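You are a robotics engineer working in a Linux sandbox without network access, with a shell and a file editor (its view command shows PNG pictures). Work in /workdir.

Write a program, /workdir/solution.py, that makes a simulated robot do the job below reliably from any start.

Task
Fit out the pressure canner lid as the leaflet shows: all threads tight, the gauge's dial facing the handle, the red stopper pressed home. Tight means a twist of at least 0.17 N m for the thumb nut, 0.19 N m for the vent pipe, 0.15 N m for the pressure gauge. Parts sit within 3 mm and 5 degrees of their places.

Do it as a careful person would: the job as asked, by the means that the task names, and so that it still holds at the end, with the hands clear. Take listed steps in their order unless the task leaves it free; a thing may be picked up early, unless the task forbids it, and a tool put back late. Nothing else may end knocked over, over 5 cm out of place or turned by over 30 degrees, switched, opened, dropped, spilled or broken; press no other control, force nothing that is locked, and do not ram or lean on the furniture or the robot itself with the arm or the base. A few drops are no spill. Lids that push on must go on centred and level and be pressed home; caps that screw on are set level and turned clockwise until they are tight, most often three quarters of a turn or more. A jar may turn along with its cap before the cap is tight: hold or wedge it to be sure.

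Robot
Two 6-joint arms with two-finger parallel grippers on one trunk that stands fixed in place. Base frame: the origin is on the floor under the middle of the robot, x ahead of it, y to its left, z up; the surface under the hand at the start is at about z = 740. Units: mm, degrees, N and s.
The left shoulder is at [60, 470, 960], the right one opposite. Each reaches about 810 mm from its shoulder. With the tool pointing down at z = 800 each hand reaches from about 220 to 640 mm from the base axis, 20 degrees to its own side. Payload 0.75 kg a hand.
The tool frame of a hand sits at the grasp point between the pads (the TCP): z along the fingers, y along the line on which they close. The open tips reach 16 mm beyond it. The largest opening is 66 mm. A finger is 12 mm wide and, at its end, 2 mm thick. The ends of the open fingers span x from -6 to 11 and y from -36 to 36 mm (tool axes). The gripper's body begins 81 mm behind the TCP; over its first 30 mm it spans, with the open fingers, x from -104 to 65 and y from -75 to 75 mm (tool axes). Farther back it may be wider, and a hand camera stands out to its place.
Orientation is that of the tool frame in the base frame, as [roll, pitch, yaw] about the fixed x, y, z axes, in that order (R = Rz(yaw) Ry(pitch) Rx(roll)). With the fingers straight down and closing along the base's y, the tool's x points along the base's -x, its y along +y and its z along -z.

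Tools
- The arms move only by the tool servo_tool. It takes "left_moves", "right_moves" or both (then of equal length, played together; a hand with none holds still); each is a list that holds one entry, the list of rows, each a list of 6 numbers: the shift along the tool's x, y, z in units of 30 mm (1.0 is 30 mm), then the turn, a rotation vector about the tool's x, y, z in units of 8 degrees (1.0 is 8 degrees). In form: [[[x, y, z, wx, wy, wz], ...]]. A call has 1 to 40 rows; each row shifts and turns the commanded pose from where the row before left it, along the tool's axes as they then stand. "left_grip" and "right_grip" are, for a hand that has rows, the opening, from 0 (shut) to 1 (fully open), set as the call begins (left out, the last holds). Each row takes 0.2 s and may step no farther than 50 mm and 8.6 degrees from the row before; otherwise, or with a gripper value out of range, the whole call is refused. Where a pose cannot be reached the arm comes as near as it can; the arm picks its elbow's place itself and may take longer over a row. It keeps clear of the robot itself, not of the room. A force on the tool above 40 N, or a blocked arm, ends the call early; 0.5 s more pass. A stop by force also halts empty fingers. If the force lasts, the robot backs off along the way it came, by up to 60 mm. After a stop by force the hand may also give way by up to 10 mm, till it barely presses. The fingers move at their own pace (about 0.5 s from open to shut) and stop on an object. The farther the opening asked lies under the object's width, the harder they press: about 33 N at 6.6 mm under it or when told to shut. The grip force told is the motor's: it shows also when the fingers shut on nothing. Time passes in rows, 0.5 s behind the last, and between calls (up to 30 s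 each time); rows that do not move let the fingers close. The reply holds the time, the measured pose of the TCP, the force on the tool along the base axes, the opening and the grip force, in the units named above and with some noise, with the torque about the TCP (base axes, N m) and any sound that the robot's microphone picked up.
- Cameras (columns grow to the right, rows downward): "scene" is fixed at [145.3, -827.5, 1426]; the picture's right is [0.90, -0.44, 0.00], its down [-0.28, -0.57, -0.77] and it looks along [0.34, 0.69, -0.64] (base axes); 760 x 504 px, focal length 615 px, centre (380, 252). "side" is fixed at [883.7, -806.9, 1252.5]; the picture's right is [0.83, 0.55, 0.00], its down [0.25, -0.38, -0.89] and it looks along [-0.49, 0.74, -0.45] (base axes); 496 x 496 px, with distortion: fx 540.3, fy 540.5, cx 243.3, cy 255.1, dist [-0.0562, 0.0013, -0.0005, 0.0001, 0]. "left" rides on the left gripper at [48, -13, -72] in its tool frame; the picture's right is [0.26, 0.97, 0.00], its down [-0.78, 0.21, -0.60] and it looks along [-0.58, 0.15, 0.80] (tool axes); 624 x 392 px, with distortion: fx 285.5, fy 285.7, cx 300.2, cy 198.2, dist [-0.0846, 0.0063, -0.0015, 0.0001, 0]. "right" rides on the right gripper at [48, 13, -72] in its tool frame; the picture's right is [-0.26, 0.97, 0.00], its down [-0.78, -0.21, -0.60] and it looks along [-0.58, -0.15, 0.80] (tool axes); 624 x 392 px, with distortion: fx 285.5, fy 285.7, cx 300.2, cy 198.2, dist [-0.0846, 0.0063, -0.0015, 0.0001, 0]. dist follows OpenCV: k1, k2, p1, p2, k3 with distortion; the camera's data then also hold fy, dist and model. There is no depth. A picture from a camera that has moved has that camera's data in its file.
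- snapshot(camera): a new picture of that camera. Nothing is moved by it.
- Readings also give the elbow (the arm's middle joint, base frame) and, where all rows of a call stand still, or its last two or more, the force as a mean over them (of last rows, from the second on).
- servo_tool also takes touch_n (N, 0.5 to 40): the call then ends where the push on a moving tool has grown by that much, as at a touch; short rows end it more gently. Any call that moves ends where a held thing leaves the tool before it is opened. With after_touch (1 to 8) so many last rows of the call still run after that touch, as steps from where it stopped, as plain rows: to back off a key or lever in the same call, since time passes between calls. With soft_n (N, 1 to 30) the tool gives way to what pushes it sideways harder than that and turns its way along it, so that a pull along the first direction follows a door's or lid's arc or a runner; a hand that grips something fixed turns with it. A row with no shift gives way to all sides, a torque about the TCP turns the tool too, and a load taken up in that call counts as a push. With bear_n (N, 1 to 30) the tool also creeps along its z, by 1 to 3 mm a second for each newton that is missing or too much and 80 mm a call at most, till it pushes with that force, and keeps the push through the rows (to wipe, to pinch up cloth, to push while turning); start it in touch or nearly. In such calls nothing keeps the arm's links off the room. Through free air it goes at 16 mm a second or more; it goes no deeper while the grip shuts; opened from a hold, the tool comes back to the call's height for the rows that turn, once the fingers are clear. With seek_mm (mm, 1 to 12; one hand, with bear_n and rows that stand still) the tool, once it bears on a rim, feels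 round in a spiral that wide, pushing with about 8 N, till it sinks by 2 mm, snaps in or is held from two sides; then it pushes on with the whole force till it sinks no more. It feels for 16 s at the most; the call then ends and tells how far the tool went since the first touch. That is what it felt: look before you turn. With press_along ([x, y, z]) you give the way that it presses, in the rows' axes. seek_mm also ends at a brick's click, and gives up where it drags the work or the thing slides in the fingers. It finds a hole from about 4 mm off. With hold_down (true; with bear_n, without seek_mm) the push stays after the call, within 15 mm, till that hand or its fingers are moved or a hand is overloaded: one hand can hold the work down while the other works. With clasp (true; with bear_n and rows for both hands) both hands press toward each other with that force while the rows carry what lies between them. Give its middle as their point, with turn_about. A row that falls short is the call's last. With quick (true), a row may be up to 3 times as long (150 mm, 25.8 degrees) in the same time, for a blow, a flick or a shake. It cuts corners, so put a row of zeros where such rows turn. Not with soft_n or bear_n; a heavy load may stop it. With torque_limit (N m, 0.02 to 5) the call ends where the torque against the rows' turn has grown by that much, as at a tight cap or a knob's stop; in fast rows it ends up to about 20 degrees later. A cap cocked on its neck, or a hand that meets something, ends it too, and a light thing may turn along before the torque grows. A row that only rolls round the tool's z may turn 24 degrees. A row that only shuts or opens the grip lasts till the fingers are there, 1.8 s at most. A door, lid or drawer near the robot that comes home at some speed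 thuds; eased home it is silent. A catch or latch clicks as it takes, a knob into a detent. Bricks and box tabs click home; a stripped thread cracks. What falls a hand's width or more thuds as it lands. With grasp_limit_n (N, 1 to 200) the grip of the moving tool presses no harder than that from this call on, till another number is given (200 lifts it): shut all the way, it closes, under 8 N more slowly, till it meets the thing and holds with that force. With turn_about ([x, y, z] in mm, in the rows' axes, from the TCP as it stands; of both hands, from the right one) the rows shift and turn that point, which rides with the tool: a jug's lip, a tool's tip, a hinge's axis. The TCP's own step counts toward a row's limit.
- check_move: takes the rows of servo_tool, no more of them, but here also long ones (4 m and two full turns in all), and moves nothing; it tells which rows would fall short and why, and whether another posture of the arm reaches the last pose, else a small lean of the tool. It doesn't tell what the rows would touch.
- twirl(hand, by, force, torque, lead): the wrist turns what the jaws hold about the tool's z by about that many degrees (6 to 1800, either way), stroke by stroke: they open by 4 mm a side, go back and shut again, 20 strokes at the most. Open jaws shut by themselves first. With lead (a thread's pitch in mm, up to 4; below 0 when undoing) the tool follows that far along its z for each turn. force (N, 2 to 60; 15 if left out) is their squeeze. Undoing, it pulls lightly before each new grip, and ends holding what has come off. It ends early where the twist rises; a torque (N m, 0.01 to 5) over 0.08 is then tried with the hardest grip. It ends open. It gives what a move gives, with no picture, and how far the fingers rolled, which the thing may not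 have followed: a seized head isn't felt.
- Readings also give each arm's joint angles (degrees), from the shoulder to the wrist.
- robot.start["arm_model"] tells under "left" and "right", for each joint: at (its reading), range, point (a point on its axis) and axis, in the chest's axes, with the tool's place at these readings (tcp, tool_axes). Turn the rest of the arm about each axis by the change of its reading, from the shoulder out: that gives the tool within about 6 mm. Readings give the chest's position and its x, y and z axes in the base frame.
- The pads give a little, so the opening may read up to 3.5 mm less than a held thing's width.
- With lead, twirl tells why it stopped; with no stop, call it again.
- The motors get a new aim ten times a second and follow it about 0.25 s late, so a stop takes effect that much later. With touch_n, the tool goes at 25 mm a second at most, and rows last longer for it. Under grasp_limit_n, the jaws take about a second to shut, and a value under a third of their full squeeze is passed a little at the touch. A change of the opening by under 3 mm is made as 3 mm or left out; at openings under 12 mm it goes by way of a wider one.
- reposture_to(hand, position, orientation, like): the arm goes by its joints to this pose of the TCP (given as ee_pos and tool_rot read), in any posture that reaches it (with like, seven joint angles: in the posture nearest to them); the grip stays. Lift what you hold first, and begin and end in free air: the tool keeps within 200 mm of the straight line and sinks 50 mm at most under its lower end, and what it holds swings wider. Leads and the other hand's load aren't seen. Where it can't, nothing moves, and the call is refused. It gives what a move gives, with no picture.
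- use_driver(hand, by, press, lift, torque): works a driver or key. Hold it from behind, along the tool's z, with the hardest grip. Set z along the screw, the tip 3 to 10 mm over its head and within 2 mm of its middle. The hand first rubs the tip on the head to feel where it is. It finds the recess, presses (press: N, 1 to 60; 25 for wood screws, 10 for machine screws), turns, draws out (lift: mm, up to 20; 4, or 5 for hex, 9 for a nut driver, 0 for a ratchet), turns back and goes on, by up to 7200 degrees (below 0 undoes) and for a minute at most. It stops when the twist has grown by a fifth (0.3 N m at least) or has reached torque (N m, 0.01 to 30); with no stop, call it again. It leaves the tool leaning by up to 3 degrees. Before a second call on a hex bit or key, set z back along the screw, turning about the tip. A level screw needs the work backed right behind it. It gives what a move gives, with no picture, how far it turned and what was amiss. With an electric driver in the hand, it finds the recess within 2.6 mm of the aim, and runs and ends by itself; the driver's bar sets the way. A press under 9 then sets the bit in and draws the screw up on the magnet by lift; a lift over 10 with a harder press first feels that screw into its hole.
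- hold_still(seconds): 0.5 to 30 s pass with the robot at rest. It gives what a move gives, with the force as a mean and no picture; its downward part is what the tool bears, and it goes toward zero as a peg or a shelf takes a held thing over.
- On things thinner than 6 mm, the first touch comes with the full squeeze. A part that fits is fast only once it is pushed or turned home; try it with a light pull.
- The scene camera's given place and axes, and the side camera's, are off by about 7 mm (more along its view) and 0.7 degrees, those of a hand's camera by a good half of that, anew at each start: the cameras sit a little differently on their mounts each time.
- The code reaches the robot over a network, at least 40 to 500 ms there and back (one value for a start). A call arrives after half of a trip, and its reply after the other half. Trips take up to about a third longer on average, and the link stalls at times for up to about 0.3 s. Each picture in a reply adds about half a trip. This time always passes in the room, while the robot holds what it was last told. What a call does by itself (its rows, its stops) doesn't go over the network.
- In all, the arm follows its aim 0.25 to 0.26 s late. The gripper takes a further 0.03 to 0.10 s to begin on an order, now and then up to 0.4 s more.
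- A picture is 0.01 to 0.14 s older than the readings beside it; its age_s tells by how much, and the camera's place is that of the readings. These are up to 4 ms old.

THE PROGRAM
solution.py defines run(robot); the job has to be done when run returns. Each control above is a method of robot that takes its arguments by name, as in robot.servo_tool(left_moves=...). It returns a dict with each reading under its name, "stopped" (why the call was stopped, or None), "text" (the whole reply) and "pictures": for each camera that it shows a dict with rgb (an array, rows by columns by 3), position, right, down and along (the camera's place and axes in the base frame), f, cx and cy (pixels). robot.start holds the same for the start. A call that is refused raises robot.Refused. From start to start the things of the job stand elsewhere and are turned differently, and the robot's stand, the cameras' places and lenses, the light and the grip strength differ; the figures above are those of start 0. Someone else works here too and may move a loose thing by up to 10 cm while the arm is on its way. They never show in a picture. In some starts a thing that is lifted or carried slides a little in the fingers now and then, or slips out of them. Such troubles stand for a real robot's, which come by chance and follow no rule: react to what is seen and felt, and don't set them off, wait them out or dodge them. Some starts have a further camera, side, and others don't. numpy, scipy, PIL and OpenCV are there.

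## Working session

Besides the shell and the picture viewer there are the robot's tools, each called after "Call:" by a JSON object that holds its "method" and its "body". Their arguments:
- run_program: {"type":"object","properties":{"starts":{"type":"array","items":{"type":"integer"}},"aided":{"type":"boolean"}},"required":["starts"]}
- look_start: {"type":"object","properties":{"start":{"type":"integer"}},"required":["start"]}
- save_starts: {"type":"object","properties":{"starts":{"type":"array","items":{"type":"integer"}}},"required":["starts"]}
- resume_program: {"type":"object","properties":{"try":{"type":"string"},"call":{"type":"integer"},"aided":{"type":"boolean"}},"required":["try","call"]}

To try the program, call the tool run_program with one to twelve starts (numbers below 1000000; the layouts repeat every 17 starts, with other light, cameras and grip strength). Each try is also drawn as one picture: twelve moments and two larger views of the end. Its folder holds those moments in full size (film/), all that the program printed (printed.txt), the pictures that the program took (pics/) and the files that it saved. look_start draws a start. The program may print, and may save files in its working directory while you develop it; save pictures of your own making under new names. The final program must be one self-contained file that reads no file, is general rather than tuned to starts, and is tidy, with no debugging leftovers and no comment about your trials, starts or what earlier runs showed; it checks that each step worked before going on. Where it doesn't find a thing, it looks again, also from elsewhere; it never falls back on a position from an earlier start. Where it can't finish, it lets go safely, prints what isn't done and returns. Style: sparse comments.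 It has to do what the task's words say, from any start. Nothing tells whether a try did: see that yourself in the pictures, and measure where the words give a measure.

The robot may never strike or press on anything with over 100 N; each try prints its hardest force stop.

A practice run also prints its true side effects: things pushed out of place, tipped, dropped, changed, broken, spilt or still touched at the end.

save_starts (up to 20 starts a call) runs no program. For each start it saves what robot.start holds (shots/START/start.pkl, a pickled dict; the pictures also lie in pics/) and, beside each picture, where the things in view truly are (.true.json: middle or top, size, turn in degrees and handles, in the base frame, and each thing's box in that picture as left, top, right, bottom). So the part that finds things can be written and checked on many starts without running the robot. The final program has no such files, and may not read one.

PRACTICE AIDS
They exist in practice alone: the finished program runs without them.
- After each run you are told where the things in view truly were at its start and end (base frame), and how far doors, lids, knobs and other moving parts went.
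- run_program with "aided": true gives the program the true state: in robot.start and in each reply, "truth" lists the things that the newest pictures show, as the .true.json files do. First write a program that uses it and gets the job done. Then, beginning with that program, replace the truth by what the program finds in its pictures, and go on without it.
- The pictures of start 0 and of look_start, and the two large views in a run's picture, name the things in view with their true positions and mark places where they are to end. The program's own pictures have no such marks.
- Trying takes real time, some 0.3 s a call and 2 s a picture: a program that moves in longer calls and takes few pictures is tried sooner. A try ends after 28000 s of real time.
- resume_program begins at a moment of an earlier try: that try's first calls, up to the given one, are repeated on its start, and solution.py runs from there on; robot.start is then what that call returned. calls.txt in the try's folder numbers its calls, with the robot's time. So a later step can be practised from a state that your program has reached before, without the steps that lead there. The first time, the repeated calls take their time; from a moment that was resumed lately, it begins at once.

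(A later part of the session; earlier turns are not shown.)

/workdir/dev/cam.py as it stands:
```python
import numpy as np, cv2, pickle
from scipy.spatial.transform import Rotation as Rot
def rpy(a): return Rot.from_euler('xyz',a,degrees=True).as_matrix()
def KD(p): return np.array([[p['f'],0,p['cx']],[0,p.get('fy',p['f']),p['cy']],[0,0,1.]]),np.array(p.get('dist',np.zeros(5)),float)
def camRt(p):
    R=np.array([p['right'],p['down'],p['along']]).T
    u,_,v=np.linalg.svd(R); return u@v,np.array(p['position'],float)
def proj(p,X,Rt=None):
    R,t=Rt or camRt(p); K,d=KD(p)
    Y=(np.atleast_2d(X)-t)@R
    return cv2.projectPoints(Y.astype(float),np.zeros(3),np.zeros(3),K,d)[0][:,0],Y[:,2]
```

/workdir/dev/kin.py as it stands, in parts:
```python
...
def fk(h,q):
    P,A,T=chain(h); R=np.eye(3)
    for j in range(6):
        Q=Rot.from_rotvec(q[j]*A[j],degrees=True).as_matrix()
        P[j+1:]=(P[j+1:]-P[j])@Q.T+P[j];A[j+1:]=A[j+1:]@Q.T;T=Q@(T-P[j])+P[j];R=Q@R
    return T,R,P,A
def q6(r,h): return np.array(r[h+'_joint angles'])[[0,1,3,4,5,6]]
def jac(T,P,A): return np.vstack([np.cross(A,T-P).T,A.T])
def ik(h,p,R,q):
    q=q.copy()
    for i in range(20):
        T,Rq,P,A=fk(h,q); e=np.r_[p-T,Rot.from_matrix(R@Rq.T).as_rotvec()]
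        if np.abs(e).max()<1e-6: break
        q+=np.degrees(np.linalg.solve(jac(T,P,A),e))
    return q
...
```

Call:
{"method": "run_program", "body": {"starts": [7]}}

```text
start 7: the program ran to its end; ended at 126 s after 123 calls; force stops 0; side effects: none; picture: runs/004_start7/film.png
truly, at the start (base frame, mm): canner lid middle [406.0, 19.0, 780.0], turned -90.0 degrees; bridge handle middle [550.0, 289.0, 763.0], turned 38.0 degrees; sealing washer middle [375.0, 310.0, 759.0], turned -90.0 degrees; sealing washer middle [375.0, 250.0, 759.0], turned -90.0 degrees; pressure regulator middle [281.0, -238.0, 773.0], turned 161.0 degrees; weight ring middle [399.0, -377.0, 755.0], turned 94.0 degrees; weight ring middle [328.0, -378.0, 755.0], turned 89.0 degrees; thumb nut middle [310.0, 368.0, 758.0], turned 61.0 degrees; thumb nut middle [265.0, 349.0, 758.0], turned 159.0 degrees; vent pipe middle [445.0, 373.0, 759.0], turned 67.0 degrees; pressure gauge middle [512.0, -240.0, 761.0], turned 114.0 degrees; safety stopper middle [328.0, 404.0, 751.0], turned -178.0 degrees; canner parts board middle [405.0, 280.0, 751.0], turned -90.0 degrees; canner lid leaflet middle [684.0, -34.0, 873.0], turned -88.0 degrees; canner parts board middle [403.0, -277.0, 749.0], turned -94.0 degrees
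truly, at the end (base frame, mm): canner lid middle [406.0, 19.0, 780.0], turned -90.0 degrees; bridge handle middle [550.0, 289.0, 763.0], turned 38.0 degrees; sealing washer middle [375.0, 310.0, 759.0], turned -90.0 degrees; sealing washer middle [375.0, 250.0, 759.0], turned -90.0 degrees; pressure regulator middle [281.0, -238.0, 773.0], turned 161.0 degrees; weight ring middle [399.0, -377.0, 755.0], turned 94.0 degrees; weight ring middle [328.0, -378.0, 755.0], turned 89.0 degrees; thumb nut middle [310.0, 368.0, 758.0], turned 61.0 degrees; thumb nut middle [265.0, 349.0, 758.0], turned 159.0 degrees; vent pipe middle [445.0, 373.0, 759.0], turned 67.0 degrees; pressure gauge middle [512.0, -240.0, 761.0], turned 114.0 degrees; safety stopper middle [328.0, 404.0, 751.0], turned -178.0 degrees; canner parts board middle [405.0, 280.0, 751.0], turned -90.0 degrees; canner lid leaflet middle [684.0, -34.0, 873.0], turned -88.0 degrees; canner parts board middle [403.0, -277.0, 749.0], turned -94.0 degrees
clock: 106.8
left_ee_pos: [431.5, 198.3, 765.5]
left_tool_rot: [-179.7, 0.1, 179.9]
left_ft_force: [-2.8, 2.0, -1.3]
left_ft_torque: [-0.18, -0.29, -0.03]
left_grip_width: 0.0
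left_finger_force: 25.8
left_joint angles: [36.1, 37.9, 0.0, 92.6, 0.2, 49.3, 35.8]
left_elbow: [247.1, 334.0, 1160.2]
right_ee_pos: [280.5, -68.4, 1089.8]
right_tool_rot: [-179.2, -0.6, -179.8]
right_ft_force: [-0.9, 0.1, -0.2]
right_ft_torque: [0.0, 0.02, 0.02]
right_grip_width: 66.0
right_finger_force: 0.0
right_joint angles: [61.2, 22.9, 0.0, 52.4, 0.2, 105.8, 60.9]
right_elbow: [143.0, -319.9, 1212.9]
left joints allow a turn about the tool's z of: [210.0, -140.0]
chest position: [0.1, -0.0, 960.0]
chest axes: [[1.0, 0.0, 0.0], [0.0, 1.0, 0.0], [0.0, 0.0, 1.0]]
stopped in row 8 (left hand): the force on the tool changed by as much as was asked; the commanded pose now lies on the row's line, as far along as the tool got
clock: 123.5
left_ee_pos: [433.2, 197.4, 765.1]
left_tool_rot: [-179.3, 0.6, 179.9]
left_ft_force: [0.8, 0.2, 9.2]
left_mean force: [0.08, 0.01, 7.71]
left_ft_torque: [0.0, -0.09, -0.04]
left_grip_width: 0.0
left_finger_force: 26.1
left_joint angles: [36.1, 37.9, 0.0, 92.7, 0.2, 48.6, 35.8]
left_elbow: [247.1, 334.0, 1160.2]
right_ee_pos: [280.5, -68.4, 1089.8]
right_tool_rot: [-179.2, -0.6, -179.8]
right_ft_force: [1.1, 0.3, 0.2]
right_mean force: [-0.19, -0.13, 0.14]
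right_ft_torque: [0.01, 0.03, 0.02]
right_grip_width: 66.0
right_finger_force: 0.1
right_joint angles: [61.2, 22.9, 0.0, 52.4, 0.2, 105.8, 60.9]
right_elbow: [143.0, -319.9, 1212.9]
left joints allow a turn about the tool's z of: [210.0, -140.0]
chest position: [-0.1, -0.0, 960.0]
chest axes: [[1.0, 0.0, 0.0002], [0.0, 1.0, 0.0], [-0.0002, 0.0, 1.0]]
```

```bash
cd /workdir; python3 - <<'E'
import sys; sys.path.insert(0,'dev')
from kin import *
np.set_printoptions(precision=1,suppress=True,linewidth=200)
O=pickle.load(open('runs/004_start7/log.pkl','rb'))
for i,(tag,c,r) in enumerate(O):
    if tag in('s0','s1','s2') and i%2: continue
    print(tag,c,np.array(r['left_ee_pos'])-[430,200,830]-c,np.array(r['left_ft_force']),np.array(r['left_ft_torque'])*10,Rot.from_matrix(rpy(r['left_tool_rot'])@np.diag([-1,1,-1])).as_rotvec(degrees=True))
E
```

```text
z [0. 0. 0.] [ 1.9 -3.   3.3] [-0.6  0.2  3.4] [ 2.4  1.9 -0.3] [-0.4 -0.4 -0.2]
z [0. 0. 0.] [ 1.8 -3.   3.2] [-1.  -0.1  3.8] [ 2.2  2.2 -0.3] [-0.3 -0.3 -0.2]
s0 [2. 0. 0.] [ 0.1 -1.8  1.9] [-4.4  1.9  2.8] [ 1.8  1.3 -0.2] [-0.3 -0.2 -0.2]
s0 [6. 0. 0.] [-1.1 -0.9  0.3] [-9.4  6.7  2.4] [-1.4 -2.9 -0.4] [-0.2 -0.2 -0.2]
s0 [10.  0.  0.] [-0.4 -2.1  2. ] [-9.3  6.9  1.1] [-1.5 -3.   0. ] [-0.3 -0.2 -0.2]
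s0 [10.  0.  0.] [ 1.5 -1.4  2.6] [ 0.8 -0.6  2.9] [ 1.7  1.5 -0.6] [-0.3 -0.2 -0.2]
s0 [6. 0. 0.] [ 2.9  0.6 -0.1] [ 6.6 -4.4  0.3] [ 2.4  2.5 -0.4] [ 0.   0.2 -0.1]
s0 [2. 0. 0.] [ 1.2  0.6 -4.5] [ 9.5 -5.8 -2.3] [ 2.3  2.1 -0.6] [ 0.3  0.6 -0.1]
s0 [-2.  0.  0.] [ 0.7  1.4 -6.1] [10.9 -7.5 -4.5] [ 2.4  2.5 -0.1] [ 0.5  0.9 -0.1]
s0 [-6.  0.  0.] [-0.1  0.1 -6.5] [10.7 -7.7 -4.4] [ 2.1  2.2 -0.6] [ 0.5  0.8 -0.2]
s0 [-10.   0.   0.] [ 1.2  2.  -6.3] [11.2 -7.9 -4.5] [ 2.2  2.8 -0.7] [ 0.4  0.8 -0.1]
s0 [-10.   0.   0.] [-1.9  1.1 -6.1] [ 1.3  0.6 -3.3] [0.6 0.  0. ] [ 0.4  0.7 -0.2]
s0 [-6.  0.  0.] [-2.7 -1.  -2.7] [-5.8  3.7 -2.4] [-1.7 -3.  -0.2] [ 0.1  0.3 -0.2]
s0 [-2.  0.  0.] [-2.9 -1.2  0.3] [-7.1  5.1  0.1] [-1.8 -3.3  0. ] [-0.1  0.1 -0.2]
s1 [0. 2. 0.] [-0.1 -1.1  2.6] [-5.4  3.6  1. ] [-1.1 -1.8 -0.3] [-0.3 -0.2 -0.1]
s1 [0. 6. 0.] [ 0.5 -1.4  1.2] [ 5.1 -4.2  1.8] [2.1 2.7 0. ] [-0.1  0.  -0.1]
s1 [ 0. 10.  0.] [ 0.  -1.5 -1. ] [ 7.8 -5.2  0.1] [ 2.6  2.5 -0.1] [ 0.1  0.3 -0.2]
s1 [ 0. 10.  0.] [-0.1  0.8 -1.9] [ 2.1 -1.7 -2.6] [ 0.6  0.7 -0.7] [ 0.1  0.4 -0.2]
s1 [0. 6. 0.] [-1.   3.1 -1.9] [-4.3  3.5 -2.1] [-1.3 -2.1 -0.2] [ 0.1  0.4 -0.2]
s1 [0. 2. 0.] [0.5 1.5 1.7] [-8.6  6.2  0.5] [-1.5 -3.2 -0.5] [-0.3 -0.1 -0.1]
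s1 [ 0. -2.  0.] [0.3 2.2 2.8] [-8.4  6.8  1.1] [-1.7 -2.6 -0.1] [-0.3 -0.1 -0.1]
s1 [ 0. -6.  0.] [0.8 1.9 2.2] [-8.7  7.2  0.5] [-1.9 -2.9 -0.4] [-0.3 -0.1 -0.2]
s1 [  0. -10.   0.] [1.1 2.  1.7] [-8.2  7.4  1.2] [-2.1 -2.5 -0.1] [-0.3 -0.1 -0.1]
s1 [  0. -10.   0.] [ 0.8 -0.7  2.1] [-3.4  2.8  0.5] [-0.3 -0.2  0. ] [-0.3 -0.1 -0.1]
s1 [ 0. -6.  0.] [ 0.4 -2.7  0.7] [ 5.9 -5.2  0.2] [1.6 2.3 0.1] [-0.1  0.1 -0.2]
s1 [ 0. -2.  0.] [-0.3 -1.2 -2.8] [ 8.9 -6.3 -1.9] [1.9 3.1 0. ] [ 0.1  0.4 -0.1]
s2 [0. 0. 2.] [-0.1 -1.5 -5.7] [ 7.4 -6.3 -2.8] [-0.8 -0.7  0. ] [ 0.2  0.5 -0.2]
s2 [0. 0. 6.] [-0.7 -1.  -8. ] [10.1 -7.9 -5.8] [-1.7 -2.7  0.4] [ 0.2  0.5 -0.2]
s2 [ 0.  0. 10.] [-1.8  0.  -8.5] [ 5.9 -3.6 -5.6] [-1.9 -2.3  0.2] [ 0.3  0.7 -0.2]
s2 [ 0.  0. 10.] [-2.1  0.5 -7.5] [ 2.7 -2.8 -4.2] [ 0.1 -0.1 -0.2] [ 0.4  0.8 -0.2]
s2 [0. 0. 6.] [-1.2 -0.2 -3.1] [ 3.6 -2.8 -1.5] [1.8 1.8 0.1] [ 0.2  0.5 -0.2]
s2 [0. 0. 2.] [ 0.6 -1.3  0.7] [ 4.1 -3.1  2.1] [ 2.   3.1 -0.2] [-0.2  0.  -0.2]
s2 [ 0.  0. -2.] [ 1.1 -1.7  4.3] [0.4 0.4 2.8] [1.5 2.6 0. ] [-0.3 -0.2 -0.2]
s2 [ 0.  0. -6.] [ 2.  -2.5  6.1] [ 1.8 -1.2  4.4] [2.3 2.9 0. ] [-0.5 -0.4 -0.1]
s2 [  0.   0. -10.] [ 1.8 -2.4  5.6] [-0.5  0.4  3.7] [2.1 3.2 0.2] [-0.4 -0.3 -0.1]
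s2 [  0.   0. -10.] [ 1.9 -2.3  3.9] [ 0.1 -0.6  2. ] [-0.8 -1.5  0.2] [-0.5 -0.4 -0.1]
s2 [ 0.  0. -6.] [ 0.5 -1.1 -0.3] [-1.7  1.9 -0.8] [-2.1 -3.1 -0.3] [-0.2  0.  -0.1]
s2 [ 0.  0. -2.] [-0.9 -0.1 -4.1] [ 0.5 -1.3 -3.2] [-2.  -2.2  0.3] [ 0.1  0.4 -0.1]
far [ 5.7 -6.  28.9] [ -3.3   3.1 -11. ] [ 0.5  0.  -6.4] [-1.5 -1.9  0.1] [ 0.5  1.1 -0.2]
back [ 0.  0. -0.] [ 3.1 -2.5  7.1] [ 1.5 -0.9  4.1] [ 1.9  2.7 -0.2] [-0.5 -0.5 -0.2]
wait [ 0.  0. -0.] [ 2.8 -2.1  5.9] [ 0.  -0.5  4.1] [ 1.5  3.  -0.1] [-0.5 -0.4 -0.2]
dither [ 0.  0. -0.] [ 0.3 -0.3  2.6] [0.9 0.1 1.5] [0.2 0.4 0.1] [-0.3 -0.1 -0.1]
far [  4.8 -24.5  16.6] [-3.7  3.   1.8] [-9.2  6.9 -0.3] [-2.  -2.2 -0.2] [-0.3 -0.1 -0.3]
back [ 0. -0. -0.] [-1.9  0.3 -3. ] [ 8.2 -7.6 -2.4] [2.1 2.4 0.2] [ 0.2  0.6 -0.1]
wait [ 0. -0. -0.] [-2.   0.5 -3.2] [ 7.5 -5.7 -1.8] [ 1.9  2.4 -0.2] [ 0.2  0.6 -0.1]
dither [ 0. -0. -0.] [-1.5  1.2 -3.5] [-3.7  2.8 -1.9] [-1.2 -1.   0. ] [ 0.2  0.5 -0.1]
far [ 22.2  16.2 -12. ] [-3.6  2.1  4.8] [-7.2  5.   2.4] [ 1.8  2.9 -0.3] [-0.   0.3  0.1]
back [ 0. -0. -0.] [ 0.7 -0.3 -6.3] [10.2 -7.2 -5.2] [-1.8 -2.9 -0.2] [ 0.1  0.5 -0.2]
wait [ 0. -0. -0.] [ 0.5 -0.1 -6.2] [ 7.9 -5.5 -5. ] [-2.  -2.7 -0.1] [ 0.2  0.5 -0.2]
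dither [ 0. -0. -0.] [-1.2  1.4 -7.2] [ 7.  -5.7 -5.6] [-0.6  0.  -0.3] [ 0.4  0.8 -0.2]
far [-26.9 -13.2   0.9] [-0.1  0.5 -6.4] [ 8.7 -8.7 -4.2] [1.6 2.3 0. ] [ 0.4  0.8 -0.3]
back [ 0. -0. -0.] [-0.8  0.6  3.1] [-9.4  6.4  0. ] [-2.1 -2.6  0. ] [-0.3 -0.2 -0.1]
wait [ 0. -0. -0.] [-0.4  0.3  3.2] [-9.6  5.7  0.9] [-1.9 -2.7  0.2] [-0.3 -0.1 -0.1]
dither [ 0. -0. -0.] [0.5 0.6 3.4] [-5.5  5.6  0.7] [-0.5 -1.2 -0.3] [-0.3 -0.1 -0.1]
far [-26.4  -2.5 -14.1] [-0.6  1.2 -7.1] [10.4 -7.7 -5.7] [ 1.6  1.8 -0.3] [ 0.4  0.8 -0.3]
back [ 0. -0. -0.] [-0.9 -0.7  2.4] [-9.2  6.2  0.3] [-1.4 -2.4  0.1] [-0.3 -0.2 -0.1]
wait [ 0. -0. -0.] [-0.7 -0.8  2.5] [-9.1  6.3  0.7] [-1.5 -3.1  0.1] [-0.3 -0.1 -0.1]
dither [ 0. -0. -0.] [ 1.  -1.3  4.2] [-2.3  1.8  1.7] [-0.7 -1.6  0. ] [-0.4 -0.3 -0.2]
far [-22.7 -16.9  -9.8] [ 0.5 -1.4  3. ] [ 4.2 -3.9  2.3] [ 2.1  2.2 -0.2] [-0.2  0.  -0.4]
back [ 0. -0. -0.] [-0.8 -1.   2.3] [-8.7  6.3  1. ] [-2.  -2.5  0.4] [-0.3 -0.1 -0.1]
wait [ 0. -0. -0.] [-0.6 -1.1  2.4] [-9.   5.7  0.9] [-2.2 -2.6  0.1] [-0.3 -0.1 -0.1]
dither [ 0. -0. -0.] [ 0.6 -1.7  2.6] [-1.8  0.8  1.5] [0.5 0.2 0.2] [-0.3 -0.2 -0.1]
hold [ 0. -0. -0.] [ 0.3 -1.2  1.4] [-1.1  0.7  1.6] [0.3 0.5 0.1] [-0.3 -0.1 -0.1]
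touch [  0.  -0. -80.] [ 1.5 -1.7 15.5] [-2.8  2.  -1.3] [-1.8 -2.9 -0.3] [-0.3 -0.1 -0.1]
z [  0.  -0. -80.] [ 1.3 -1.6 15.5] [-2.3  1.6 -0.4] [-1.5 -2.7 -0.5] [-0.2 -0.1 -0.1]
z [  0.  -0. -80.] [ 1.3 -1.6 15.5] [-2.3  1.8 -1. ] [-2.  -2.4 -0.3] [-0.2 -0.1 -0.1]
press [  0.  -0. -82.] [ 1.3 -1.6 17.5] [-1.4 -0.1  1.4] [1. 1. 0.] [-0.2 -0.1 -0.1]
press [  0.  -0. -84.] [ 1.5 -1.8 19.4] [-1.3  0.7  6.5] [2.6 2.6 0.1] [-0.3 -0.2 -0.1]
press [  0.  -0. -86.] [ 1.6 -1.8 21.4] [-3.5  2.4  8.4] [2.4 2.8 0. ] [-0.3 -0.2 -0.1]
press [  0.  -0. -88.] [ 2.  -2.1 23.3] [-5.4  2.9 12.1] [ 2.8  3.1 -0.3] [-0.4 -0.3 -0.1]
press [  0.  -0. -90.] [ 2.3 -2.4 25.3] [-8.4  6.4 16.1] [2.4 2.1 0.1] [-0.4 -0.3 -0.1]
press [  0.  -0. -92.] [ 2.4 -2.4 27.2] [-6.3  4.8 20. ] [3.1 3.7 0.1] [-0.4 -0.3 -0.1]
up [  0.  -0. -90.] [ 2.4 -2.4 25.2] [-5.5  4.  17.3] [ 1.5  1.  -0.3] [-0.4 -0.3 -0.1]
up [  0.  -0. -88.] [ 2.4 -2.4 23.2] [-0.1 -0.2 13.2] [ 1.6  1.6 -0.2] [-0.4 -0.4 -0.1]
up [  0.  -0. -86.] [ 2.4 -2.5 21.3] [ 0.8 -1.1  9.5] [ 1.4  0.3 -0.8] [-0.4 -0.4 -0.1]
up [  0.  -0. -84.] [ 2.3 -2.5 19.3] [-2.   1.6  6.5] [-1.3 -2.6 -0.3] [-0.4 -0.4 -0.1]
up [  0.  -0. -82.] [ 2.3 -2.5 17.4] [-0.7  0.1  1.5] [-1.7 -3.1 -0.1] [-0.4 -0.3 -0.1]
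up [  0.  -0. -80.] [ 2.2 -2.5 15.5] [ 0.5 -0.1  0.8] [-1.7 -3.2 -0.1] [-0.4 -0.3 -0.1]
up [  0.  -0. -78.] [ 1.6 -1.8 13.7] [ 2.1 -1.6 -1.6] [-1.6 -2.8 -0.1] [-0.3 -0.1 -0.1]
up [  0.  -0. -76.] [ 0.9 -1.3 11.7] [ 2.1 -1.  -1.9] [-2.  -3.2  0.1] [-0.2  0.1 -0.1]
up [  0.  -0. -74.] [ 0.3 -0.8  9.5] [ 1.5 -1.7 -3.2] [-1.6 -2.9 -0.2] [ 0.   0.3 -0.1]
up [  0.  -0. -72.] [-0.1 -0.5  7.6] [ 6.5 -4.5 -5.9] [-1.9 -2.9  0.2] [ 0.1  0.4 -0.1]
bear [  0.  -0. -72.] [ 3.2 -2.6  7.1] [0.8 0.2 9.2] [ 0.  -0.9 -0.4] [-0.7 -0.6 -0.1]
z [  0.  -0. -72.] [ 3.1 -2.6  7.1] [-0.7 -0.4 10.4] [ 0.2  0.7 -0.1] [-0.7 -0.6 -0.1]
z [  0.  -0. -72.] [ 3.1 -2.6  7.1] [ 0.4 -0.5  8.9] [ 0.4  1.3 -0.1] [-0.7 -0.6 -0.1]
up [  0.  -0. -42.] [-1.4  0.3 -7.2] [ 9.1 -6.5 -6.4] [-2.1 -2.4 -0.3] [ 0.1  0.5 -0.1]
```

```bash
cd /workdir; python3 - <<'E'
import sys; sys.path.insert(0,'dev')
from kin import *
np.set_printoptions(precision=2,suppress=True,linewidth=200)
O=pickle.load(open('runs/004_start7/log.pkl','rb'));h='left';D=[]
for i,(tag,c,r) in enumerate(O):
    if tag=='touch': break
    q=ik(h,np.array(r[h+'_ee_pos']),rpy(r[h+'_tool_rot']),q6(r,h)); qc=ik(h,c+[430,200,830],np.diag([-1.,1,-1]),q)
    T,Rq,P,A=fk(h,q); J=jac(T,P,A)
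    t1=J[:3].T@r[h+'_ft_force']/1000; t2=J[3:].T@r[h+'_ft_torque']
    D.append((qc-q,t1,t2,q))
D=np.array(D)
for j in range(6):
    A=np.c_[D[:,0],np.ones(len(D))]
    for k in(1,2):
        c=np.linalg.lstsq(A,D[:,k,j],rcond=None)[0]; print(j,k,c,np.std(A@c-D[:,k,j]),np.std(D[:,k,j]))
for i in range(2,50,1): print(D[i,0],D[i,3]-D[i-1,3],D[i,1,:3],D[i,2,3:])
E
```

```text
0 1 [-0.78 -0.04  0.04 -0.62  0.13 -0.06 -0.04] 0.2176809241984121 0.25533456373473173
0 2 [ 0.01 -0.   -0.02  0.28 -0.03  0.08  0.04] 0.018555046877771948 0.024592588904746353
1 1 [ 2.29 -1.04 -2.24  1.31  1.04 -1.74  0.96] 0.57656331515546 1.2242465221906993
1 2 [-0.61 -0.06 -0.03  0.25 -0.99  0.52 -0.16] 0.1488228113702176 0.2942374880611822
2 1 [ 4.27  2.24 -2.66  6.83  2.85 -3.42  2.71] 1.2566861111784147 2.799551967875572
2 2 [-0.61 -0.06 -0.03  0.25 -0.99  0.52 -0.16] 0.1488228113702176 0.2942374880611822
3 1 [-0.3  -0.02  0.02 -0.24  0.04 -0.02 -0.02] 0.08084994759288011 0.0950186223068011
3 2 [ 0.01 -0.    0.   -0.47  0.   -0.06 -0.09] 0.02791586287275933 0.03359018988484159
4 1 [ 2.    1.97 -1.    4.34  1.58 -1.59  1.51] 0.6841549232668125 1.7152868439034772
4 2 [-0.61 -0.06 -0.03  0.25 -0.99  0.52 -0.16] 0.14882789936897522 0.2942481673605799
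5 1 [-0. -0.  0. -0.  0.  0. -0.] 5.48401927942206e-16 5.604163308173089e-16
5 2 [-0.01  0.    0.02 -0.28  0.03 -0.08 -0.04] 0.01857324587140786 0.024454744913504918
[-0.12  0.2   0.07 -0.15  0.07  0.16] [-0.17  0.1   0.11  0.07 -0.13 -0.21] [ 0.49 -0.69  0.95] [-0.07  0.21 -0.02]
[-0.2   0.17 -0.24 -0.12  0.27  0.06] [-0.06  0.29 -0.16 -0.03  0.01 -0.05] [0.27 0.85 3.56] [-0.06 -0.3  -0.  ]
[-0.15  0.25 -0.38 -0.05  0.41  0.08] [-0.2   0.19 -0.34 -0.07  0.07 -0.16] [0.03 0.39 3.49] [-0.07 -0.32 -0.04]
[-0.16  0.16 -0.03 -0.05  0.14  0.07] [-0.13  0.35 -0.83  0.    0.48 -0.13] [0.23 0.84 3.95] [-0.07 -0.31 -0.01]
[-0.18  0.24  0.01 -0.15  0.09  0.09] [-0.12  0.19 -0.52  0.1   0.27 -0.17] [-0.09  0.97  3.8 ] [-0.05 -0.33 -0.  ]
[-0.17  0.4  -0.18 -0.15  0.13  0.11] [-0.16  0.11 -0.3   0.    0.18 -0.16] [0.4  1.43 3.93] [-0.09 -0.32 -0.01]
[ 0.02  0.11  0.37 -0.15 -0.15  0.3 ] [-0.05  0.02 -0.07  0.    0.06 -0.05] [ 0.01 -1.49 -1.11] [-0.08  0.22 -0.06]
[ 0.16 -0.15  0.83 -0.15 -0.34  0.44] [ 0.01 -0.    0.03 -0.   -0.03  0.01] [-0.52 -1.52 -2.35] [-0.06  0.19 -0.04]
[ 0.32 -0.43  0.76 -0.13 -0.49  0.49] [-0.02  0.01  0.55 -0.02 -0.07  0.09] [-0.11 -1.17 -2.88] [-0.06  0.34 -0.04]
[ 0.32 -0.64  0.58 -0.11 -0.24  0.48] [ 0.14 -0.05  0.65 -0.03 -0.46  0.15] [ 0.08 -0.83 -3.32] [-0.1   0.37 -0.07]
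[ 0.19 -0.93  0.66 -0.12 -0.4   0.36] [ 0.28  0.02  0.39  0.02 -0.05  0.27] [-0.39 -0.43 -3.4 ] [-0.09  0.3  -0.06]
[ 0.3  -1.17  0.84 -0.1  -0.48  0.46] [ 0.04 -0.02  0.29 -0.03 -0.13  0.05] [-0.15  0.11 -3.68] [-0.09  0.32 -0.02]
[ 0.25 -1.15  0.7  -0.14 -0.57  0.43] [ 0.21 -0.27  0.61  0.05 -0.12  0.18] [-0.16  0.25 -3.66] [-0.05  0.34 -0.01]
[ 0.27 -1.16  0.65 -0.15 -0.52  0.45] [ 0.13 -0.26  0.51  0.   -0.26  0.12] [ 0.1   0.03 -4.24] [-0.04  0.34 -0.05]
[ 0.03 -1.17  0.63 -0.08 -0.4   0.28] [ 0.39 -0.24  0.48 -0.06 -0.32  0.32] [-0.09  0.19 -3.7 ] [-0.06  0.3  -0.06]
[ 0.17 -1.04  0.43 -0.09 -0.33  0.33] [ 0.01 -0.39  0.65  0.   -0.27  0.11] [ 0.01 -0.52 -4.26] [-0.08  0.31 -0.04]
[ 0.36 -1.1   0.54 -0.18 -0.32  0.57] [-0.04 -0.19  0.35  0.1  -0.21 -0.09] [-0.15  0.16 -3.89] [-0.05  0.36 -0.07]
[ 0.16 -0.98  0.37 -0.12 -0.18  0.33] [ 0.35 -0.37  0.63 -0.06 -0.34  0.39] [-0.4  -0.   -4.04] [-0.03  0.32 -0.03]
[ 0.01 -0.73 -0.08 -0.12  0.02  0.28] [ 0.   0.  -0.  -0.   0.  -0.1] [-0.56  1.39  0.56] [-0.04  0.04  0.  ]
[-0.15 -0.51 -0.13 -0.14 -0.02  0.13] [ 0.    0.03 -0.41  0.02  0.23 -0.01] [0.11 1.98 2.05] [-0.03 -0.27 -0.02]
[-0.26 -0.19 -0.27 -0.12  0.16  0.  ] [-0.03 -0.06 -0.33 -0.02  0.03 -0.02] [0.23 1.99 3.09] [-0.05 -0.34 -0.02]
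[-0.22  0.02 -0.16 -0.14 -0.03  0.06] [-0.2   0.04 -0.57  0.02  0.39 -0.21] [0.37 1.72 3.15] [-0.03 -0.31 -0.03]
[-0.28  0.28 -0.43 -0.17  0.13  0.01] [-0.09  0.   -0.19  0.02  0.05 -0.1 ] [0.06 1.09 3.12] [-0.04 -0.37 -0.  ]
[-0.18  0.57 -0.48 -0.15  0.25  0.1 ] [-0.24 -0.03 -0.42 -0.02  0.09 -0.24] [0.11 1.6  4.08] [-0.07 -0.33 -0.01]
[-0.06  0.36 -0.06 -0.15  0.04  0.12] [-0.32  0.02 -0.08  0.    0.06 -0.22] [0.12 0.37 2.06] [-0.03 -0.21 -0.03]
[-0.03  0.15  0.22 -0.15 -0.04  0.25] [-0.24  0.02  0.05  0.   -0.07 -0.34] [ 0.19 -1.11 -1.98] [-0.04  0.12 -0.  ]
[-0.07 -0.04  0.35 -0.1  -0.25  0.08] [-0.16  0.01  0.21 -0.05  0.06 -0.04] [ 0.2  -1.67 -2.82] [-0.01  0.34  0.  ]
[-0.04 -0.26  0.56 -0.16 -0.32  0.25] [-0.24  0.03  0.12  0.07 -0.07 -0.37] [-0.02 -1.2  -2.53] [-0.06  0.31 -0.02]
[-0.12 -0.41  0.51 -0.11 -0.4   0.14] [-0.13 -0.04  0.38 -0.06 -0.07 -0.1 ] [-0.12 -1.27 -3.41] [-0.06  0.35 -0.01]
[-0.07 -0.51  0.47 -0.17 -0.35  0.23] [-0.26 -0.09  0.36  0.07 -0.19 -0.29] [-0.03 -0.85 -3.42] [-0.02  0.3   0.  ]
[ 0.14 -0.32  0.15 -0.17 -0.21  0.43] [ 0.  0.  0.  0. -0.  0.] [ 0.08  0.82 -0.33] [-0.05  0.09 -0.07]
[ 0.12 -0.17 -0.18 -0.18 -0.04  0.31] [ 0.23  0.03 -0.    0.   -0.02  0.33] [-0.49  1.84  2.98] [-0.05 -0.17 -0.02]
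[ 0.31  0.01 -0.45 -0.17  0.05  0.61] [ 0.01  0.01 -0.07 -0.    0.05 -0.09] [-0.17  1.68  2.53] [-0.02 -0.25 -0.02]
[ 0.14  0.17 -0.31 -0.1   0.19  0.3 ] [ 0.37  0.02 -0.48 -0.08  0.01  0.52] [-0.26  1.65  3.65] [-0.04 -0.32 -0.02]
[ 0.27  0.39 -0.32 -0.22  0.18  0.49] [ 0.08 -0.03 -0.33  0.12  0.16  0.01] [-0.01  1.13  3.68] [-0.08 -0.35 -0.05]
[ 0.19  0.56 -0.37 -0.15  0.15  0.37] [ 0.28  0.02 -0.29 -0.07  0.18  0.32] [0.09 1.2  3.67] [-0.03 -0.35 -0.04]
[ 0.32  0.6  -0.44 -0.22  0.1   0.54] [ 0.07  0.15 -0.27  0.07  0.2   0.03] [-0.25  0.87  3.57] [-0.02 -0.31 -0.01]
[ 0.45  0.49 -0.31 -0.22  0.07  0.66] [ 0.08  0.29 -0.48 -0.    0.19  0.08] [0.01 0.88 3.59] [-0.01 -0.34 -0.02]
[ 0.33  0.44 -0.31 -0.21  0.12  0.64] [ 0.32  0.24 -0.35 -0.    0.1   0.22] [-0.29  1.21  3.88] [-0.04 -0.35 -0.04]
[ 0.26  0.28 -0.1  -0.21  0.08  0.47] [ 0.27  0.36 -0.56 -0.    0.2   0.37] [-0.63  0.88  3.58] [ 0.   -0.34 -0.03]
[ 0.36  0.37 -0.29 -0.21  0.18  0.57] [ 0.1   0.11 -0.17 -0.    0.06  0.1 ] [-0.47  0.85  3.59] [ 0.01 -0.33 -0.01]
[ 0.26  0.47 -0.31 -0.21  0.1   0.47] [ 0.29  0.1  -0.33 -0.    0.23  0.29] [-0.12  1.08  3.92] [-0.04 -0.33  0.01]
[ 0.07  0.18  0.14 -0.21 -0.06  0.28] [-0.    0.09 -0.09  0.    0.   -0.  ] [-0.08  0.33  1.43] [ 0.01 -0.03 -0.  ]
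[-0.12 -0.02  0.47 -0.21 -0.2   0.19] [-0.01  0.    0.02  0.   -0.02 -0.11] [ 0.17 -1.71 -2.27] [0.   0.22 0.  ]
[-0.18 -0.26  0.62 -0.16 -0.38  0.11] [-0.14  0.05  0.2  -0.05  0.03 -0.12] [ 0.28 -1.11 -2.83] [0.01 0.28 0.01]
[-0.2  -0.43  0.61 -0.14 -0.35  0.07] [-0.18 -0.03  0.36 -0.02 -0.19 -0.17] [ 0.13 -0.9  -2.86] [0.03 0.34 0.03]
[-0.07 -0.57  0.4  -0.18 -0.21  0.12] [-0.33 -0.05  0.55  0.04 -0.29 -0.25] [-0.1  -0.57 -3.43] [0.03 0.36 0.  ]
[-0.16 -0.81  0.63 -0.16 -0.34  0.13] [-0.12  0.05  0.12 -0.03 -0.03 -0.21] [ 0.33 -0.12 -3.16] [0.   0.24 0.02]
```

```bash
mkdir -p /workdir/src; cd /workdir; cat > src/a_base.py <<'E'
"""Fits out a pressure canner lid with two arms. Lengths in mm, angles in degrees."""
import itertools

import cv2
import numpy as np
from scipy import ndimage, sparse
from scipy.spatial.transform import Rotation

HANDS = ('left', 'right')
EX, EY, EZ = np.eye(3)
TABLE_Z, BOARD_Z = 740.0, 750.0


class Trouble(Exception):
    """A step did not work."""


# ---------------------------------------------------------------- geometry

def unit(v):
    v = np.asarray(v, float)
    return v / np.maximum(np.linalg.norm(v, axis=-1, keepdims=True), 1e-12)


def norm(v):
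    return float(np.linalg.norm(v))


def cross(a, b):
    return np.array([a[1] * b[2] - a[2] * b[1], a[2] * b[0] - a[0] * b[2], a[0] * b[1] - a[1] * b[0]])


def skew(v):
    s = np.zeros(v.shape[:-1] + (3, 3))
    s[..., 2, 1], s[..., 0, 2], s[..., 1, 0] = v[..., 0], v[..., 1], v[..., 2]
    return s - np.swapaxes(s, -1, -2)


def rot(vector):
    return cv2.Rodrigues(np.radians(np.asarray(vector, float)))[0]


def rotvec(matrix):
    return Rotation.from_matrix(matrix).as_rotvec(degrees=True)


def wrap(angle, period=360.0):
    return (angle + period / 2) % period - period / 2


def heading(v):
    return float(np.degrees(np.arctan2(v[1], v[0])))


def bearing(angle):
    return np.array([np.cos(np.radians(angle)), np.sin(np.radians(angle)), 0.0])


def angle_between(a, b):
    return float(np.degrees(np.arccos(np.clip(unit(a) @ unit(b), -1, 1))))


def pose(position=(0, 0, 0), rotation=None):
    t = np.eye(4)
    t[:3, 3] = position
    if rotation is not None:
        t[:3, :3] = rotation
    return t


def inverse(t):
    return pose(-t[:3, :3].T @ t[:3, 3], t[:3, :3].T)


def apply(t, points):
    return np.asarray(points, float) @ t[:3, :3].T + t[:3, 3]


def shifted(t, by):
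    return pose(by) @ t


def turned(t, vector, about):
    return pose(about, rot(vector)) @ pose(-np.asarray(about, float)) @ t


def blend(a, b, share):
    turn = rotvec(b[:3, :3] @ a[:3, :3].T)
    return pose(a[:3, 3] + share * (b[:3, 3] - a[:3, 3]), rot(share * turn) @ a[:3, :3])


def frame_along(z, x=EX):
    """A rotation with this z axis and its x axis as near to x as can be."""
    z = unit(z)
    y = cross(z, x)
    y = unit(y if norm(y) > 1e-6 else cross(z, EY))
    return np.column_stack([cross(y, z), y, z])


def pointing_down(facing, lean=0.0):
    """Tool axes: the camera looks toward `facing`, and the fingers lean that way by `lean`."""
    return rot(facing * EZ) @ rot(-lean * EY) @ np.diag([-1.0, 1.0, -1.0])


# ---------------------------------------------------------------- kinematics

UPPER_ARM = np.array([59.55, 0.0, 300.0])
FOREARM, HAND_LENGTH = 300.0, 199.7
JOINT_LOW = np.array([-172.0, -100.0, 8.0, -150.0, 12.0, -171.0])
JOINT_HIGH = np.array([172.0, 68.0, 154.0, 150.0, 123.0, 171.0])


class Chain:
    """The six joints of one arm."""

    def __init__(self, hand):
        self.side = 1.0 if hand == 'left' else -1.0
        self.shoulder = np.array([60.0, 470.0 * self.side, 960.0])
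        roll = -self.side * EZ
        self.axes = np.array([roll, EY, EY, roll, EY, roll])
        self.links = np.array([0 * EZ, UPPER_ARM, 0 * EZ, FOREARM * EZ, 0 * EZ, HAND_LENGTH * EZ])

    def frames(self, q):
        """The tool's pose, and a point and the axis of each joint."""
        r, p, points, axes = np.eye(3), self.shoulder, [], []
        for angle, axis, link in zip(q, self.axes, self.links):
            points.append(p)
            axes.append(r @ axis)
            r = r @ rot(angle * axis)
            p = p + r @ link
        return pose(p, r), np.array(points), np.array(axes)

    def forward(self, q):
        return self.frames(q)[0]

    def solve(self, tool):
        """Joint angles for a pose, elbow up, or None beyond the arm's length."""
        wrist = tool[:3, 3] - HAND_LENGTH * tool[:3, 2] - self.shoulder
        upper, span = norm(UPPER_ARM), norm(wrist)
        cosine = (span ** 2 - upper ** 2 - FOREARM ** 2) / (2 * upper * FOREARM)
        if abs(cosine) > 1:
            return None
        bend, offset = np.arccos(cosine), np.arctan2(UPPER_ARM[0], UPPER_ARM[2])
        lift = np.arctan2(norm(wrist[:2]), wrist[2]) - np.arctan2(FOREARM * np.sin(bend), upper + FOREARM * cosine)
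        waist, shoulder, elbow = heading(wrist), np.degrees(lift - offset), np.degrees(bend + offset)
        r = (rot(waist * EZ) @ rot((shoulder + elbow) * EY)).T @ tool[:3, :3]
        forearm, pitch, roll = np.degrees(
            [np.arctan2(r[1, 2], r[0, 2]), np.arccos(np.clip(r[2, 2], -1, 1)), np.arctan2(r[2, 1], -r[2, 0])])
        return np.array([-self.side * waist, shoulder, elbow, -self.side * forearm, pitch, -self.side * roll])

    def gravity(self, q):
        """The joints' torques (N m) under the arm's own weight, roughly."""
        tool, points, axes = self.frames(q)
        masses = [(0.8, (points[1] + points[2]) / 2, 1), (0.8, (points[2] + points[4]) / 2, 2),
                  (0.9, points[4] + 75 * tool[:3, 2], 5)]
        return np.array([sum(cross(c - points[j], -9.8e-3 * m * EZ) @ axes[j] for m, c, last in masses if j <= last)
                         for j in range(6)])
E
cat > dev/t1.py <<'E'
import sys; sys.path[:0]=['src','dev']
from a_base import *
from cam import pickle,rpy,camRt
from scipy.optimize import least_squares
np.set_printoptions(precision=3,suppress=True,linewidth=200)
for run in('runs/003_start3','runs/003_start7'):
  L=pickle.load(open(run+'/log.pkl','rb'))
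  for h in HANDS:
    ch=Chain(h);D=[];dq=[]
    for c,p,r in L['log']:
        if c!=h: continue
        T=pose(r[h+'_ee_pos'],rpy(r[h+'_tool_rot']));R,t=camRt(p);D.append((T,pose(t,R)))
        dq.append(ch.solve(T)-np.array(r[h+'_joint angles'])[[0,1,3,4,5,6]])
    print(np.mean(dq,0),np.std(dq,0))
    M0=inverse(D[0][0])@D[0][1]
    def res(x):
        B=pose(x[:3],rot(x[3:6]));M=M0@pose(x[6:9],rot(x[9:]));o=[]
        for T,C in D:
            E=shifted(turned(T@M,x[3:6],(T@M)[:3,3]),x[:3]);o.append(np.r_[E[:3,3]-C[:3,3],3*rotvec(E[:3,:3]@C[:3,:3].T)])
        return np.ravel(o)
    s=least_squares(res,np.zeros(12));M=M0@pose(s.x[6:9],rot(s.x[9:]));print(h,s.x[:6],M[:3,3],rotvec(M[:3,:3]),s.fun.reshape(-1,6).std(0)/[1,1,1,3,3,3])
E
python3 dev/t1.py
```

```text
[ 0.014 -0.003  0.017 -0.017 -0.033  0.054] [0.038 0.034 0.06  0.087 0.064 0.083]
left [ 0.197 -1.415  0.951  0.025 -0.026 -0.04 ] [ 48.413 -12.829 -72.36 ] [-31.171 -23.939  72.368] [0.32  0.323 0.327 0.116 0.096 0.096]
[ 0.005 -0.011  0.023 -0.019 -0.045  0.067] [0.034 0.051 0.067 0.061 0.08  0.058]
right [-0.647  0.469 -0.073  0.037 -0.022  0.111] [ 48.321  12.886 -72.123] [-25.688 -33.395 100.888] [0.315 0.28  0.274 0.108 0.07  0.083]
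[ 0.008 -0.002  0.016 -0.018 -0.04   0.062] [0.041 0.041 0.055 0.071 0.055 0.065]
left [-0.577  1.423  1.058 -0.047  0.065  0.058] [ 48.35  -12.943 -72.283] [-31.18  -24.024  72.422] [0.266 0.327 0.183 0.078 0.076 0.071]
[-0.011 -0.001  0.015 -0.016 -0.038  0.058] [0.034 0.038 0.061 0.068 0.054 0.084]
right [ 0.958 -0.129 -0.204 -0.075 -0.001  0.114] [ 48.408  12.748 -72.384] [-25.68  -33.372 100.87 ] [0.26  0.258 0.252 0.086 0.083 0.084]
```

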